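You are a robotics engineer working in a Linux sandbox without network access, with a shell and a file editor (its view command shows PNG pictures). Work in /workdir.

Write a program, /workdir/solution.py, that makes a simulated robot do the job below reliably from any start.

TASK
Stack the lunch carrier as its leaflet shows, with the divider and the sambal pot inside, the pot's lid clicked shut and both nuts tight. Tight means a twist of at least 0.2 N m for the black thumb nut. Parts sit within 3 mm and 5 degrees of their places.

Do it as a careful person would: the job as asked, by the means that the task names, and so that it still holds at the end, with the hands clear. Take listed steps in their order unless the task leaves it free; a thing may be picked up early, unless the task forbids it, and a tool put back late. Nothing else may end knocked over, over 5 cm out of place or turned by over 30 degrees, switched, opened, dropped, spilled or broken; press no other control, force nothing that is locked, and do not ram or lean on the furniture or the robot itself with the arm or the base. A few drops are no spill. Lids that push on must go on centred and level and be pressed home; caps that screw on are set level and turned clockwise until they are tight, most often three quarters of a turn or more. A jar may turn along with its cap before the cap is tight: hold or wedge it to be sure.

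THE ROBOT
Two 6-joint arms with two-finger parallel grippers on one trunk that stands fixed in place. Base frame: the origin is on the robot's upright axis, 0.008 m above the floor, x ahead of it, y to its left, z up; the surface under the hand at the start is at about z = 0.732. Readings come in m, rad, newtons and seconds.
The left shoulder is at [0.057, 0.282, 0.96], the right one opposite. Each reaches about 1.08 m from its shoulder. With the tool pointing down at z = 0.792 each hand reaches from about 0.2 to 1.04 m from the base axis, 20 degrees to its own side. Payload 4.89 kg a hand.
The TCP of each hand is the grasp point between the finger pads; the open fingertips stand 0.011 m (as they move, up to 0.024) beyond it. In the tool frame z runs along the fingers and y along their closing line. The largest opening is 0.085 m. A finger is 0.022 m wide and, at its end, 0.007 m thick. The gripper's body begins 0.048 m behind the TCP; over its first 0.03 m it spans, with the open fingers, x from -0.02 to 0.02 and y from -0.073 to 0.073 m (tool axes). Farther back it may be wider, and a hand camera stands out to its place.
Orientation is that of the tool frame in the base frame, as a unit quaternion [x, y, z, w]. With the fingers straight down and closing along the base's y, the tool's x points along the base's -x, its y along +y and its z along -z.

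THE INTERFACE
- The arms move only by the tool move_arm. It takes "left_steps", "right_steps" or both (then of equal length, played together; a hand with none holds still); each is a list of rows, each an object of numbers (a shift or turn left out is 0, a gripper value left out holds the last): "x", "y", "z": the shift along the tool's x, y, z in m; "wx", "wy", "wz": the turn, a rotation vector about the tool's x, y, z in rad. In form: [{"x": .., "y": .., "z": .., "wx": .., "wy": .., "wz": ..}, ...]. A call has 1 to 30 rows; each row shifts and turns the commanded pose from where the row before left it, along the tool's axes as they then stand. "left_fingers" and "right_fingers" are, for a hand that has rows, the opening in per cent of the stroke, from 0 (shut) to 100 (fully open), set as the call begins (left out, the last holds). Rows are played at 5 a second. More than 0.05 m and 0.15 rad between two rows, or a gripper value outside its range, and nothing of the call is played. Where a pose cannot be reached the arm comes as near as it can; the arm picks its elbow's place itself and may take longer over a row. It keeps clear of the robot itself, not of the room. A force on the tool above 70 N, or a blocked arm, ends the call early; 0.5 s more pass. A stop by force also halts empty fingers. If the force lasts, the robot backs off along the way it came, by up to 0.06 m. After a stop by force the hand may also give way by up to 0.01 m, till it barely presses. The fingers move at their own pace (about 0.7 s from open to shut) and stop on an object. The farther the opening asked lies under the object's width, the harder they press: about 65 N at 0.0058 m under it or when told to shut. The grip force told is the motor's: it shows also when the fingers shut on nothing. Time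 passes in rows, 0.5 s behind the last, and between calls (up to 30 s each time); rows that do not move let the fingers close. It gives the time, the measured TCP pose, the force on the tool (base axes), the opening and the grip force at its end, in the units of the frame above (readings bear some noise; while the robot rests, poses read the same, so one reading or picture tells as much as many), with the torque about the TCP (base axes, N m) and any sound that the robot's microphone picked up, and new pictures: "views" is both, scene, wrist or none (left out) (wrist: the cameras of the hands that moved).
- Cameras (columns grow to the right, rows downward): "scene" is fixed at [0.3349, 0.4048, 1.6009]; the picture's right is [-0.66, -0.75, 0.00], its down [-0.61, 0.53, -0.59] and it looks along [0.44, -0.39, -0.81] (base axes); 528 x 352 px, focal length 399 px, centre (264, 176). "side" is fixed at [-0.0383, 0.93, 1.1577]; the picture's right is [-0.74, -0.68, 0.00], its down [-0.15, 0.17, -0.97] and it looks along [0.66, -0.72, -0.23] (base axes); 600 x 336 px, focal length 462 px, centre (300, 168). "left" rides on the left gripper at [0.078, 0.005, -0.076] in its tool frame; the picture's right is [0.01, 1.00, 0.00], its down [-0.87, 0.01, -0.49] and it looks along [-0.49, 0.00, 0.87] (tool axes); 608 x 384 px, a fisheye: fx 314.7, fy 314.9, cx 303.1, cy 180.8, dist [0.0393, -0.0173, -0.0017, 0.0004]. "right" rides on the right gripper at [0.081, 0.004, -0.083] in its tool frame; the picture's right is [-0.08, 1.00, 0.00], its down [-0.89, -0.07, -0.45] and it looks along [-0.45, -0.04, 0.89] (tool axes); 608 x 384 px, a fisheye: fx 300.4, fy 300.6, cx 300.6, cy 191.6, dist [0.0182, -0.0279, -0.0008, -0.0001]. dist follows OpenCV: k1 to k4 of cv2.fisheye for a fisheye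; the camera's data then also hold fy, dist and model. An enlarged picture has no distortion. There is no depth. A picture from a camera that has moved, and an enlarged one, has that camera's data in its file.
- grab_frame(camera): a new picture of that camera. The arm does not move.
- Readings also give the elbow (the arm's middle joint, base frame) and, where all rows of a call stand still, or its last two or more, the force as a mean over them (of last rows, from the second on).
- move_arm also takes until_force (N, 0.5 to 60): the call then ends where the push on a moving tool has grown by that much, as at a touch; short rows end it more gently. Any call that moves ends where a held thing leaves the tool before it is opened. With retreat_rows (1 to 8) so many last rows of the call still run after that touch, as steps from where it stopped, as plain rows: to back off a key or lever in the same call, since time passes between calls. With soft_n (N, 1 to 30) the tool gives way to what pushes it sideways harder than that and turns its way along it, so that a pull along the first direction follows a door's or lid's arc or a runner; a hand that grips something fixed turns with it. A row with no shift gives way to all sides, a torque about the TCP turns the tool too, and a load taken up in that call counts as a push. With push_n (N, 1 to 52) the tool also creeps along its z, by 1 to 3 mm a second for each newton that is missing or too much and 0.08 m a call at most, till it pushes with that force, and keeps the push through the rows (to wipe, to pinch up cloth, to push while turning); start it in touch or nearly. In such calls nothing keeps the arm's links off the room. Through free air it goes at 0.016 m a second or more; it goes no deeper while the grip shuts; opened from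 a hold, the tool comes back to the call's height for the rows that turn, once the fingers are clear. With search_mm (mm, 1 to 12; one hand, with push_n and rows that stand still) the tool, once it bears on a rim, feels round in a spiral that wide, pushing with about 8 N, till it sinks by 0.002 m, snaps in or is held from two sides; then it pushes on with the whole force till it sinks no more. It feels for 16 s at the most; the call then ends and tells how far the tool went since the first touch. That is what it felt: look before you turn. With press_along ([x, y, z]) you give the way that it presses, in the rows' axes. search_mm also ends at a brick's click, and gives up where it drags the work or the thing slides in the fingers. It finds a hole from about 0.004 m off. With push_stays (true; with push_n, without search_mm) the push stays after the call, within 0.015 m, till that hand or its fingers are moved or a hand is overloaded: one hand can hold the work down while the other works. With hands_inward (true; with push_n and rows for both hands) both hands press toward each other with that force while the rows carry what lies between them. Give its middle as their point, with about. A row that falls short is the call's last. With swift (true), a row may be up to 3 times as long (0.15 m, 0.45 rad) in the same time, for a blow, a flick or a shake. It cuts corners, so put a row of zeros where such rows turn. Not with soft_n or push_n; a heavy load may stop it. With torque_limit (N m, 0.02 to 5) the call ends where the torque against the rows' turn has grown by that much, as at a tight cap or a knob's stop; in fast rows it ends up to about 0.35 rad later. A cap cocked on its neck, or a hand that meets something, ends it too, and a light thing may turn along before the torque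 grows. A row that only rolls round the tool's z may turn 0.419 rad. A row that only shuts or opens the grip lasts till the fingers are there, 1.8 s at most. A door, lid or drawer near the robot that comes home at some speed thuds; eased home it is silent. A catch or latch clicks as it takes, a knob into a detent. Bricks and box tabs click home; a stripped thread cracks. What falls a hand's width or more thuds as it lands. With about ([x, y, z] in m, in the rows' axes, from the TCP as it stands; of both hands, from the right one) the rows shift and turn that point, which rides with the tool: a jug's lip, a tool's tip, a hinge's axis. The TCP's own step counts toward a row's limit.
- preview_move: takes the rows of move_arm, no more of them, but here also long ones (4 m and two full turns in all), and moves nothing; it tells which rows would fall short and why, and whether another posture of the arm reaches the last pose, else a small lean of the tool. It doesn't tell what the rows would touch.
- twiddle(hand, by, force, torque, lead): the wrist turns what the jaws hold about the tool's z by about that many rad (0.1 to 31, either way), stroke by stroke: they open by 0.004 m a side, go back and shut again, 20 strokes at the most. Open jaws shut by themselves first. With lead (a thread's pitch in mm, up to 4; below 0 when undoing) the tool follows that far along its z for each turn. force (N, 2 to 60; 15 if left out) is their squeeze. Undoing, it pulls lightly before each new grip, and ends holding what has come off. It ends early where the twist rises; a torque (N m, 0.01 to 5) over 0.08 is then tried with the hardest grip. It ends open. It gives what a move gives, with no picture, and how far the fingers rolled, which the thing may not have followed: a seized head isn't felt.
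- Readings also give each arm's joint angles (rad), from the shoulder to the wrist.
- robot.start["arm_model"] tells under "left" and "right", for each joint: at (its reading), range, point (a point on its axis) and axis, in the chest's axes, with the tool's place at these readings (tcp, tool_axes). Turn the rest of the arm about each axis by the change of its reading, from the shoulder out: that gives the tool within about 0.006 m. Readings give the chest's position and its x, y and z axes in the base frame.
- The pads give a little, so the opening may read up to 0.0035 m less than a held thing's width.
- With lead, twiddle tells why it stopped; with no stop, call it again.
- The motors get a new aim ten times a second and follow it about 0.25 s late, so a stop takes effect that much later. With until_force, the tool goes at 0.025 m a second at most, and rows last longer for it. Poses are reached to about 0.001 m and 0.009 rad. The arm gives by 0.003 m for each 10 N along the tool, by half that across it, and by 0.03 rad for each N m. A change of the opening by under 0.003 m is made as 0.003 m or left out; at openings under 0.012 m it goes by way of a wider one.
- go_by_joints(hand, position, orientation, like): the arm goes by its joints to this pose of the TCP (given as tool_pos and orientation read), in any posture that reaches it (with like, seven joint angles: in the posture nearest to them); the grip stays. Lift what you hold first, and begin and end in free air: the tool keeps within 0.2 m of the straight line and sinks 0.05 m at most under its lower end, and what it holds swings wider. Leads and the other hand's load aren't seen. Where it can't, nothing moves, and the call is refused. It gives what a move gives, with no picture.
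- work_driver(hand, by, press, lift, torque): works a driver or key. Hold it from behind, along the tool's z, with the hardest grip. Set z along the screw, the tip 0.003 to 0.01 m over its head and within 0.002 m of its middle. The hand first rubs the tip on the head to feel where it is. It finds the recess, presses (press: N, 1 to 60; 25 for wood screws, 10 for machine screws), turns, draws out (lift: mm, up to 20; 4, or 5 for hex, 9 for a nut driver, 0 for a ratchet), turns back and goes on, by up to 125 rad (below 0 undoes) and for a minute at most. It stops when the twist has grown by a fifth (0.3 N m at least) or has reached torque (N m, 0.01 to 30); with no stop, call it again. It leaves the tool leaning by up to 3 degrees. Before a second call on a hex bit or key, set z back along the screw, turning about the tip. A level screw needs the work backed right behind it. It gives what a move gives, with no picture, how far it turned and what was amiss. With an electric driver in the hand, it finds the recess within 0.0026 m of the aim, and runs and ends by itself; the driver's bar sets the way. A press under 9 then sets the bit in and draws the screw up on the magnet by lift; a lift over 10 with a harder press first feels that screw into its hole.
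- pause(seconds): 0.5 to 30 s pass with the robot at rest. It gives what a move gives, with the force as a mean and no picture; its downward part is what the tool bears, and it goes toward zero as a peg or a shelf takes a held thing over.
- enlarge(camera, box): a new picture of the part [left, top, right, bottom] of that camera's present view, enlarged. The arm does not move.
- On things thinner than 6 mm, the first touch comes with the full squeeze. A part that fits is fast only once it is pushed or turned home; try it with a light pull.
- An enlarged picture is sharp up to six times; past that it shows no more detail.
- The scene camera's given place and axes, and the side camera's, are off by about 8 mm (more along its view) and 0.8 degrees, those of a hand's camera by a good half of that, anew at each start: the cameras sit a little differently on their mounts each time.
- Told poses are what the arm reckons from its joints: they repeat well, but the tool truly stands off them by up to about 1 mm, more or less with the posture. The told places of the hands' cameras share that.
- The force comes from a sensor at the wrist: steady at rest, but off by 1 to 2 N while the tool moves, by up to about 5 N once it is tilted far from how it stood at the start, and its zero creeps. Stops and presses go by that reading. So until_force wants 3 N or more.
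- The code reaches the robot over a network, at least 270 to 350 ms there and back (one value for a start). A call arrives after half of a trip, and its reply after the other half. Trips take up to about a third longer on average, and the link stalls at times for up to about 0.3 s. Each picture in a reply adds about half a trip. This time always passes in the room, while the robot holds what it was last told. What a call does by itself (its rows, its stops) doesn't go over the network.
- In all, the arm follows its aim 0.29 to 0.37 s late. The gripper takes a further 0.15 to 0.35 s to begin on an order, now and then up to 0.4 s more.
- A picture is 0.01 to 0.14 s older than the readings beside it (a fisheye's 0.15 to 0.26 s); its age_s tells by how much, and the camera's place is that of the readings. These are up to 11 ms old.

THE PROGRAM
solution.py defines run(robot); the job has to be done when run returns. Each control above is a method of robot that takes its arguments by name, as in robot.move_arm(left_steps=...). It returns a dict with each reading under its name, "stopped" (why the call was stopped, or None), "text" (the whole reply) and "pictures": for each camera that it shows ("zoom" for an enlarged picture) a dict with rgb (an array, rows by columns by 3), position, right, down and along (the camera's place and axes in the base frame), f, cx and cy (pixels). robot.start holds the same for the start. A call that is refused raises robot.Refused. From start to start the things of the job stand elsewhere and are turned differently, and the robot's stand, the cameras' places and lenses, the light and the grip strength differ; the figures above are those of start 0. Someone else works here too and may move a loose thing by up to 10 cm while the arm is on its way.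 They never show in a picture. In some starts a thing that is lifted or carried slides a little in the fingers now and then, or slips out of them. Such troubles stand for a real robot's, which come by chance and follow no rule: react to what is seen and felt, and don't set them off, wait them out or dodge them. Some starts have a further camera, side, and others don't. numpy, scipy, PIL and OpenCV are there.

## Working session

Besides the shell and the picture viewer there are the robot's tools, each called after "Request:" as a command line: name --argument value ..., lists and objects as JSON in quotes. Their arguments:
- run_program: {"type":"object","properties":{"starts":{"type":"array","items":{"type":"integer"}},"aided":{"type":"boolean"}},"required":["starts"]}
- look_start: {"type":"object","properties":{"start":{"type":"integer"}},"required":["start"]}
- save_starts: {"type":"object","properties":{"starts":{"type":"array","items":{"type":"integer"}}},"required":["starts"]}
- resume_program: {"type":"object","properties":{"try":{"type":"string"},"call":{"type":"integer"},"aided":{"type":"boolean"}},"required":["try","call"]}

Start 0 reads:
time: 0.0
left_tool_pos: [0.7004, 0.2708, 1.0031]
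left_orientation: [0.0, 1.0, 0.0, 0.001]
left_force: [0.0, 0.0, 0.0]
left_wrist_torque: [0.0, 0.0, 0.0]
left_opening: 0.0853
left_grasp_force: 0.1
left_joint angles: [0.024, 0.401, 0.0, 1.443, 1.847, 1.571, 0.024]
left_elbow: [0.226, 0.409, 1.3512]
right_tool_pos: [0.6661, -0.1961, 0.9863]
right_orientation: [-0.001, 1.0, 0.0, 0.0]
right_force: [0.0, 0.0, 0.0]
right_wrist_torque: [0.0, 0.0, 0.0]
right_opening: 0.0853
right_grasp_force: 0.0
right_joint angles: [0.145, 0.387, 0.0, 1.508, 1.895, 1.571, 0.143]
right_elbow: [0.2182, -0.3898, 1.3539]
chest position: [-0.0001, -0.0001, 0.9599]
chest axes: [[1.0, 0.0002, 0.0], [-0.0002, 1.0, 0.0], [0.0, 0.0, 1.0]]
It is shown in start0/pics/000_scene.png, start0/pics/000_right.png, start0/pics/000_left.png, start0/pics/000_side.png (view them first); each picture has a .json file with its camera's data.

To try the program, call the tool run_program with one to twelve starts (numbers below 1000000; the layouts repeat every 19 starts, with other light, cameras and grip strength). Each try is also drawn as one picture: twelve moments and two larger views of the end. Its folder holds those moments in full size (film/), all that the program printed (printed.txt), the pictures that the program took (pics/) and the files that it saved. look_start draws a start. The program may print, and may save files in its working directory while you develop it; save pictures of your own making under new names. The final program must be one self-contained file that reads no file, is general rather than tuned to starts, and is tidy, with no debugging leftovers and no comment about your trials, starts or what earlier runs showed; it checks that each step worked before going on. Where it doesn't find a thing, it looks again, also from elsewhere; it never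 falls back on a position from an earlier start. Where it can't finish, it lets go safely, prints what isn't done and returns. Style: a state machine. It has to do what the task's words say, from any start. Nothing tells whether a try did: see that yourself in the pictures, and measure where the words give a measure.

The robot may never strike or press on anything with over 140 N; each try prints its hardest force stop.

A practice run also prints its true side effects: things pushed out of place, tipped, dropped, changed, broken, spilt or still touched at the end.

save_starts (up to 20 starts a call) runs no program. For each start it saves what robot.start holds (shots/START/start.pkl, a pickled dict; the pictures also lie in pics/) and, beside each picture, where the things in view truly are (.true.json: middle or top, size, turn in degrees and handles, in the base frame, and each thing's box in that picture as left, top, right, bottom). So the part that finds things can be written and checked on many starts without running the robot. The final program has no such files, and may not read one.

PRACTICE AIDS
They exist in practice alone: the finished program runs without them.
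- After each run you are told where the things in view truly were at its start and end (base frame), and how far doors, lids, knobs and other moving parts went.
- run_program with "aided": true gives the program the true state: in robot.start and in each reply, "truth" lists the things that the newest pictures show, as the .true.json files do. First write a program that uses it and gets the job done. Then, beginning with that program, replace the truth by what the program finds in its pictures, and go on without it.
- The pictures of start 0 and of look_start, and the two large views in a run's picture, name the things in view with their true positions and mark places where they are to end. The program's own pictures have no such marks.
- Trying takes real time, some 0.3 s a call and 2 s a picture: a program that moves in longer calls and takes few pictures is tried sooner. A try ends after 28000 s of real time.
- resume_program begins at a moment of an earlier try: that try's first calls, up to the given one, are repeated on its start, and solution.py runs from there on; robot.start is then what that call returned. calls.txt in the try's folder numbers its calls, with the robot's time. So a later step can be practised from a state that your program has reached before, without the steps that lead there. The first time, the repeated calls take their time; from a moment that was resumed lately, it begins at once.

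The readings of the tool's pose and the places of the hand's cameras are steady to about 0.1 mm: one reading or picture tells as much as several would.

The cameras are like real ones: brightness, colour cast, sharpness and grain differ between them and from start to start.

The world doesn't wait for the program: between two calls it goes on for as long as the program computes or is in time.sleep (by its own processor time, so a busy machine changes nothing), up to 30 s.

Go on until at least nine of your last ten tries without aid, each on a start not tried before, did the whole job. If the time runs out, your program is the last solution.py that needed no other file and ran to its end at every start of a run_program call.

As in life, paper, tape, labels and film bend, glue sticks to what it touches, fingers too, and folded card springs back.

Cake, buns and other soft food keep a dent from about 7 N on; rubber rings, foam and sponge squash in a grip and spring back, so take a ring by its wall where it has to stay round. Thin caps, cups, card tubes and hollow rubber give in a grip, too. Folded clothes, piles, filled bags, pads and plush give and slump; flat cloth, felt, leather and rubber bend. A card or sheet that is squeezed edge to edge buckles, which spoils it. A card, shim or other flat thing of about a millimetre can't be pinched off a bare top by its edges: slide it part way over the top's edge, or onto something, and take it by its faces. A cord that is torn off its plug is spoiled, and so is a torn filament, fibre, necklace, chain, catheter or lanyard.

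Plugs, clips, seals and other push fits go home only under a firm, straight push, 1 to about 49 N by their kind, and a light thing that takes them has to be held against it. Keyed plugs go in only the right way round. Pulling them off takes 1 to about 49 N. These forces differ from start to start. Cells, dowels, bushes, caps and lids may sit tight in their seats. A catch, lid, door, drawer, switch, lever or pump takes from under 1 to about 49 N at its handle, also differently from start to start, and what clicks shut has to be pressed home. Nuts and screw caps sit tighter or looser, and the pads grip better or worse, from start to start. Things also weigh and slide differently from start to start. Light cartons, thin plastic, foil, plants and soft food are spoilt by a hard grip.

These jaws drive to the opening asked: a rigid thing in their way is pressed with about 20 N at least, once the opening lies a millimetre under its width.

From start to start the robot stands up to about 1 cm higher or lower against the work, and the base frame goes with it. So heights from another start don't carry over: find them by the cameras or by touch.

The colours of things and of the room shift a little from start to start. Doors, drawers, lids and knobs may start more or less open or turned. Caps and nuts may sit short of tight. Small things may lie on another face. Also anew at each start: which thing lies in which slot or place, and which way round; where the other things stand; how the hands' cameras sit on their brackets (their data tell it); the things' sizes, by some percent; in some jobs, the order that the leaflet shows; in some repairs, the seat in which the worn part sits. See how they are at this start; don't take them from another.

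```bash
cd /workdir; ls -laR . | head -60; cat start0/pics/*.json; nproc; free -g; python3 -c "import cv2, scipy, numpy; print(cv2.__version__, scipy.__version__, numpy.__version__)"; python3 --version; pip list 2>/dev/null
```

```text
.:
total 16
drwxr-xr-x  4 agent agent 4096 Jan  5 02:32 .
drwxr-xr-x 22 root  root  4096 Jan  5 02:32 ..
drwxr-xr-x  2 agent agent 4096 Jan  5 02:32 pics
drwxr-xr-x  3 agent agent 4096 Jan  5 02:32 start0

./pics:
total 8
drwxr-xr-x 2 agent agent 4096 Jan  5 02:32 .
drwxr-xr-x 4 agent agent 4096 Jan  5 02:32 ..

./start0:
total 12
drwxr-xr-x 3 agent agent 4096 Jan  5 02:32 .
drwxr-xr-x 4 agent agent 4096 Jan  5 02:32 ..
drwxr-xr-x 2 agent agent 4096 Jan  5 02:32 pics

./start0/pics:
total 1360
drwxr-xr-x 2 agent agent   4096 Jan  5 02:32 .
drwxr-xr-x 3 agent agent   4096 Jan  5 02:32 ..
-rw-r--r-- 1 agent agent    274 Jan  1  1970 000_left.json
-rw-r--r-- 1 agent agent 375528 Jan  1  1970 000_left.png
-rw-r--r-- 1 agent agent    276 Jan  1  1970 000_right.json
-rw-r--r-- 1 agent agent 388622 Jan  1  1970 000_right.png
-rw-r--r-- 1 agent agent    197 Jan  1  1970 000_scene.json
-rw-r--r-- 1 agent agent 280607 Jan  1  1970 000_scene.png
-rw-r--r-- 1 agent agent    195 Jan  1  1970 000_side.json
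-rw-r--r-- 1 agent agent 319096 Jan  1  1970 000_side.png
{"position": [0.6221, 0.276, 1.0781], "right": [-0.0093, 0.9999, -0.0041], "down": [0.8715, 0.0101, 0.4904], "along": [0.4904, 0.001, -0.8715], "f": 314.7, "cx": 303.1, "cy": 180.8, "fy": 314.9, "dist": [0.0393, -0.0173, -0.0017, 0.0004], "model": "fisheye", "age_s": 0.257}{"position": [0.585, -0.193, 1.0692], "right": [0.0798, 0.9968, 0.0001], "down": [0.8916, -0.0715, 0.4471], "along": [0.4457, -0.0356, -0.8945], "f": 300.4, "cx": 300.6, "cy": 191.6, "fy": 300.6, "dist": [0.0182, -0.0279, -0.0008, -0.0001], "model": "fisheye", "age_s": 0.199}{"position": [0.3349, 0.4048, 1.6009], "right": [-0.6585, -0.7526, 0.0], "down": [-0.6103, 0.534, -0.5851], "along": [0.4404, -0.3853, -0.8109], "f": 399.4, "cx": 264.0, "cy": 176.0, "age_s": 0.09}{"position": [-0.0383, 0.93, 1.1577], "right": [-0.7379, -0.675, 0.0], "down": [-0.152, 0.1661, -0.9743], "along": [0.6576, -0.7189, -0.2251], "f": 461.6, "cx": 300.0, "cy": 168.0, "age_s": 0.09}2
               total        used        free      shared  buff/cache   available
Mem:               3           0           3           0           0           3
Swap:              0           0           0
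4.12.0 1.16.1 2.3.5
Python 3.13.15
```

View /workdir/start0/pics/000_scene.png

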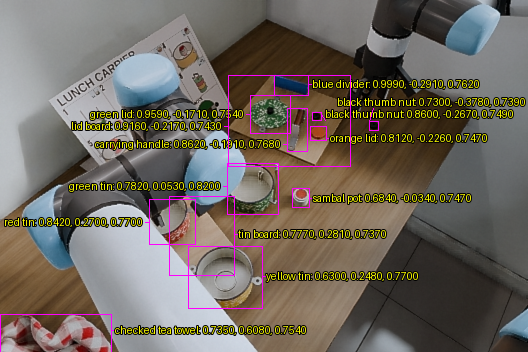

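View /workdir/start0/pics/000_right.png

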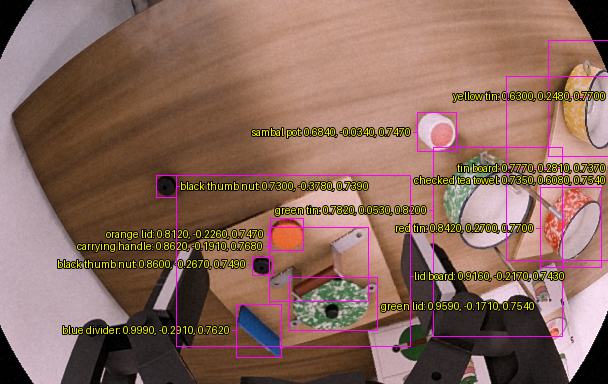

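View /workdir/start0/pics/000_left.png

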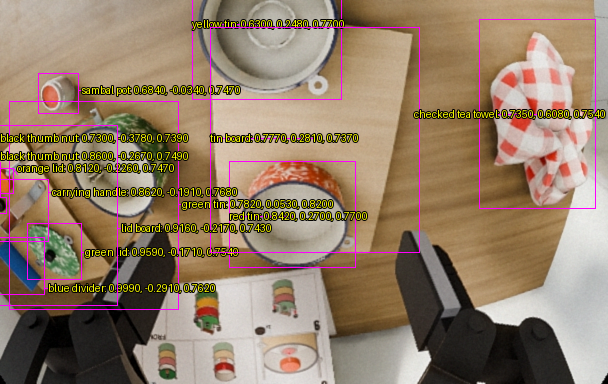

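View /workdir/start0/pics/000_side.png

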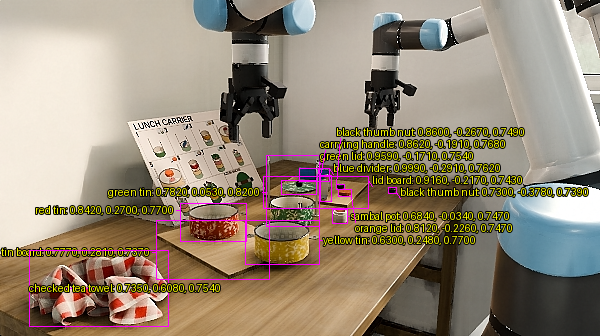

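Request:
save_starts --starts '[0,1,2,3,4,5,6,7,8,9,10,11,12,13,14,15,16,17,18,19]'

```text
shots/0: start.pkl, pics/000_scene.true.json, pics/000_right.true.json, pics/000_left.true.json, pics/000_side.true.json
shots/1: start.pkl, pics/000_scene.true.json, pics/000_right.true.json, pics/000_left.true.json, pics/000_side.true.json
shots/2: start.pkl, pics/000_scene.true.json, pics/000_right.true.json, pics/000_left.true.json, pics/000_side.true.json
shots/3: start.pkl, pics/000_scene.true.json, pics/000_right.true.json, pics/000_left.true.json, pics/000_side.true.json
shots/4: start.pkl, pics/000_scene.true.json, pics/000_right.true.json, pics/000_left.true.json, pics/000_side.true.json
shots/5: start.pkl, pics/000_scene.true.json, pics/000_right.true.json, pics/000_left.true.json, pics/000_side.true.json
shots/6: start.pkl, pics/000_scene.true.json, pics/000_right.true.json, pics/000_left.true.json, pics/000_side.true.json
shots/7: start.pkl, pics/000_scene.true.json, pics/000_right.true.json, pics/000_left.true.json, pics/000_side.true.json
shots/8: start.pkl, pics/000_scene.true.json, pics/000_right.true.json, pics/000_left.true.json, pics/000_side.true.json
shots/9: start.pkl, pics/000_scene.true.json, pics/000_right.true.json, pics/000_left.true.json, pics/000_side.true.json
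shots/10: start.pkl, pics/000_scene.true.json, pics/000_right.true.json, pics/000_left.true.json, pics/000_side.true.json
shots/11: start.pkl, pics/000_scene.true.json, pics/000_right.true.json, pics/000_left.true.json, pics/000_side.true.json
shots/12: start.pkl, pics/000_scene.true.json, pics/000_right.true.json, pics/000_left.true.json, pics/000_side.true.json
shots/13: start.pkl, pics/000_scene.true.json, pics/000_right.true.json, pics/000_left.true.json, pics/000_side.true.json
shots/14: start.pkl, pics/000_scene.true.json, pics/000_right.true.json, pics/000_left.true.json, pics/000_side.true.json
shots/15: start.pkl, pics/000_scene.true.json, pics/000_right.true.json, pics/000_left.true.json, pics/000_side.true.json
shots/16: start.pkl, pics/000_scene.true.json, pics/000_right.true.json, pics/000_left.true.json, pics/000_side.true.json
shots/17: start.pkl, pics/000_scene.true.json, pics/000_right.true.json, pics/000_left.true.json, pics/000_side.true.json
shots/18: start.pkl, pics/000_scene.true.json, pics/000_right.true.json, pics/000_left.true.json, pics/000_side.true.json
shots/19: start.pkl, pics/000_scene.true.json, pics/000_right.true.json, pics/000_left.true.json, pics/000_side.true.json
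```

```bash
cd /workdir; ls shots/0 shots/0/pics; cat shots/0/pics/000_scene.true.json; echo; python3 -c "
import pickle
d=pickle.load(open('shots/0/start.pkl','rb'))
for k,v in d.items():
    if k=='pictures':
        for c,p in v.items(): print(c,{a:(b if a!='rgb' else b.shape) for a,b in p.items()})
    else: print(k,repr(v))
"
```

```text
shots/0:
pics
start.pkl

shots/0/pics:
000_left.json
000_left.png
000_left.true.json
000_right.json
000_right.png
000_right.true.json
000_scene.json
000_scene.png
000_scene.true.json
000_side.json
000_side.png
000_side.true.json
{"time_s": 0.0, "things": [{"name": "green tin", "centre": [0.782, 0.053, 0.82], "size": [0.156, 0.122, 0.177], "yaw": -163.0, "tilt": 0, "foot_top_z": [0.732, 0.909], "box": [227, 163, 278, 214]}, {"name": "blue divider", "centre": [0.999, -0.291, 0.762], "size": [0.003, 0.112, 0.041], "yaw": 117.0, "tilt": 0, "foot_top_z": [0.742, 0.783], "box": [274, 75, 308, 95]}, {"name": "yellow tin", "centre": [0.63, 0.248, 0.77], "size": [0.163, 0.122, 0.056], "yaw": -141.0, "tilt": 0, "foot_top_z": [0.742, 0.798], "box": [188, 246, 262, 308]}, {"name": "sambal pot", "centre": [0.684, -0.034, 0.747], "size": [0.04, 0.04, 0.03], "yaw": -163.0, "tilt": 0, "foot_top_z": [0.732, 0.762], "box": [292, 188, 309, 207]}, {"name": "red tin", "centre": [0.842, 0.27, 0.77], "size": [0.163, 0.122, 0.056], "yaw": -117.0, "tilt": 0, "foot_top_z": [0.742, 0.798], "box": [149, 199, 195, 244]}, {"name": "green lid", "centre": [0.959, -0.171, 0.754], "size": [0.163, 0.122, 0.025], "yaw": -59.0, "tilt": 0, "foot_top_z": [0.742, 0.767], "box": [250, 95, 290, 133]}, {"name": "carrying handle", "centre": [0.862, -0.191, 0.768], "size": [0.167, 0.022, 0.054], "yaw": 123.0, "tilt": 0, "foot_top_z": [0.742, 0.795], "box": [287, 108, 307, 151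]}, {"name": "orange lid", "centre": [0.812, -0.226, 0.747], "size": [0.043, 0.043, 0.012], "yaw": 141.0, "tilt": 0, "foot_top_z": [0.742, 0.753], "box": [310, 126, 326, 140]}, {"name": "black thumb nut", "centre": [0.86, -0.267, 0.749], "size": [0.027, 0.027, 0.014], "yaw": -28.0, "tilt": 0, "foot_top_z": [0.742, 0.756], "box": [312, 112, 321, 120]}, {"name": "black thumb nut", "centre": [0.73, -0.378, 0.739], "size": [0.027, 0.027, 0.014], "yaw": 11.0, "tilt": 0, "foot_top_z": [0.732, 0.746], "box": [369, 121, 378, 130]}, {"name": "tin board", "centre": [0.777, 0.281, 0.737], "size": [0.212, 0.3, 0.01], "yaw": -93.0, "tilt": 0, "foot_top_z": [0.732, 0.742], "box": [169, 196, 234, 275]}, {"name": "lid board", "centre": [0.916, -0.217, 0.743], "size": [0.27, 0.279, 0.023], "yaw": -69.0, "tilt": 0, "foot_top_z": [0.732, 0.755], "box": [228, 75, 350, 166]}, {"name": "checked tea towel", "centre": [0.735, 0.608, 0.754], "corners": [[0.605, 0.562, 0.733], [0.688, 0.503, 0.735], [0.842, 0.658, 0.754], [0.793, 0.708, 0.733]], "top_z": 0.807, "own_corners": [[0.698, 0.675, 0.733], [0.813, 0.686, 0.733], [0.746, 0.548, 0.733], [0.605, 0.562, 0.733]], "lies_open": 0.21, "box": [0, 314, 111, 352]}]}
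stopped None
text 'time: 0.0\nleft_tool_pos: [0.7004, 0.2708, 1.0031]\nleft_orientation: [0.0, 1.0, 0.0, 0.001]\nleft_force: [0.0, 0.0, 0.0]\nleft_wrist_torque: [0.0, 0.0, 0.0]\nleft_opening: 0.0853\nleft_grasp_force: 0.1\nleft_joint angles: [0.024, 0.401, 0.0, 1.443, 1.847, 1.571, 0.024]\nleft_elbow: [0.226, 0.409, 1.3512]\nright_tool_pos: [0.6661, -0.1961, 0.9863]\nright_orientation: [-0.001, 1.0, 0.0, 0.0]\nright_force: [0.0, 0.0, 0.0]\nright_wrist_torque: [0.0, 0.0, 0.0]\nright_opening: 0.0853\nright_grasp_force: 0.0\nright_joint angles: [0.145, 0.387, 0.0, 1.508, 1.895, 1.571, 0.143]\nright_elbow: [0.2182, -0.3898, 1.3539]\nchest position: [-0.0001, -0.0001, 0.9599]\nchest axes: [[1.0, 0.0002, 0.0], [-0.0002, 1.0, 0.0], [0.0, 0.0, 1.0]]'
time 0.0
left_tool_pos [0.7004, 0.2708, 1.0031]
left_orientation [0.0, 1.0, 0.0, 0.001]
left_force [0.0, 0.0, 0.0]
left_wrist_torque [0.0, 0.0, 0.0]
left_opening 0.0853
left_grasp_force 0.1
left_joint angles [0.024, 0.401, 0.0, 1.443, 1.847, 1.571, 0.024]
left_elbow [0.226, 0.409, 1.3512]
right_tool_pos [0.6661, -0.1961, 0.9863]
right_orientation [-0.001, 1.0, 0.0, 0.0]
right_force [0.0, 0.0, 0.0]
right_wrist_torque [0.0, 0.0, 0.0]
right_opening 0.0853
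right_grasp_force 0.0
right_joint angles [0.145, 0.387, 0.0, 1.508, 1.895, 1.571, 0.143]
right_elbow [0.2182, -0.3898, 1.3539]
chest position [-0.0001, -0.0001, 0.9599]
chest axes [[1.0, 0.0002, 0.0], [-0.0002, 1.0, 0.0], [0.0, 0.0, 1.0]]
scene {'position': array([0.3349, 0.4048, 1.6009]), 'right': array([-0.6585, -0.7526,  0.    ]), 'down': array([-0.6103,  0.534 , -0.5851]), 'along': array([ 0.4404, -0.3853, -0.8109]), 'f': 399.4, 'cx': 264.0, 'cy': 176.0, 'age_s': 0.09, 'rgb': (352, 528, 3)}
right {'position': array([ 0.585 , -0.193 ,  1.0692]), 'right': array([7.980e-02, 9.968e-01, 1.000e-04]), 'down': array([ 0.8916, -0.0715,  0.4471]), 'along': array([ 0.4457, -0.0356, -0.8945]), 'f': 300.4, 'cx': 300.6, 'cy': 191.6, 'fy': 300.6, 'dist': array([ 0.0182, -0.0279, -0.0008, -0.0001]), 'model': 'fisheye', 'age_s': 0.199, 'rgb': (384, 608, 3)}
left {'position': array([0.6221, 0.276 , 1.0781]), 'right': array([-0.0093,  0.9999, -0.0041]), 'down': array([0.8715, 0.0101, 0.4904]), 'along': array([ 0.4904,  0.001 , -0.8715]), 'f': 314.7, 'cx': 303.1, 'cy': 180.8, 'fy': 314.9, 'dist': array([ 0.0393, -0.0173, -0.0017,  0.0004]), 'model': 'fisheye', 'age_s': 0.257, 'rgb': (384, 608, 3)}
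side {'position': array([-0.0383,  0.93  ,  1.1577]), 'right': array([-0.7379, -0.675 ,  0.    ]), 'down': array([-0.152 ,  0.1661, -0.9743]), 'along': array([ 0.6576, -0.7189, -0.2251]), 'f': 461.6, 'cx': 300.0, 'cy': 168.0, 'age_s': 0.09, 'rgb': (336, 600, 3)}
arm_model {'left': {'at': [0.02374, 0.40195, 0.0, 1.44374, 1.84656, 1.57045, 0.02409], 'range': [[-2.96706, 2.96706], [-1.65806, 1.95477], [0.0, 0.0], [0.03491, 2.86234], [-1.15192, 4.76475], [-2.96706, 2.96706], [-3.05433, 3.05433]], 'point': [[0.06, 0.42, 0.0], [0.0567, 0.282, 0.0], [0.0567, 0.282, 0.0], [0.226, 0.409, 0.3911], [0.6032, 0.4001, 0.2847], [0.6002, 0.2731, 0.2847], [0.7003, 0.2707, 0.1848]], 'axis': [[0.0, 0.0, -1.0], [0.0238, 0.9997, 0.0], [0.0, 0.0, 0.0], [0.0238, 0.9997, 0.0], [-0.0238, -0.9997, 0.0], [0.9997, -0.0238, 0.001], [-0.0009, 0.0004, 1.0]], 'slides': [False, False, False, False, False, False, False], 'tcp': [0.7004, 0.2706, 0.0428], 'tool_axes': [[-1.0, -0.0004, -0.0009], [-0.0004, 1.0, -0.0004], [0.0009, -0.0004, -1.0]]}, 'right': {'at': [0.14469, 0.38729, 0.0, 1.50866, 1.89613, 1.57045, 0.14399], 'range': [[-2.96706, 2.96706], [-1.65806, 1.95477], [0.0, 0.0], [0.03491, 2.86234], [-1.15192, 4.76475], [-2.96706, 2.96706], [-3.05433, 3.05433]], 'point': [[0.06, -0.42, 0.0], [0.0401, -0.2834, 0.0], [0.0401, -0.2834, 0.0], [0.2178, -0.3899, 0.3935], [0.5854, -0.3364, 0.2683], [0.5671, -0.2107, 0.2683], [0.6661, -0.1962, 0.1683]], 'axis': [[0.0, 0.0, 1.0], [-0.1442, 0.9896, 0.0], [0.0, 0.0, 0.0], [-0.1442, 0.9896, 0.0], [0.1442, -0.9896, 0.0], [-0.9896, -0.1442, -0.0001], [0.0001, 0.0003, -1.0]], 'slides': [False, False, False, False, False, False, False], 'tcp': [0.6661, -0.1962, 0.0263], 'tool_axes': [[-1.0, -0.0008, -0.0001], [-0.0008, 1.0, 0.0003], [0.0001, 0.0003, -1.0]]}}
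```

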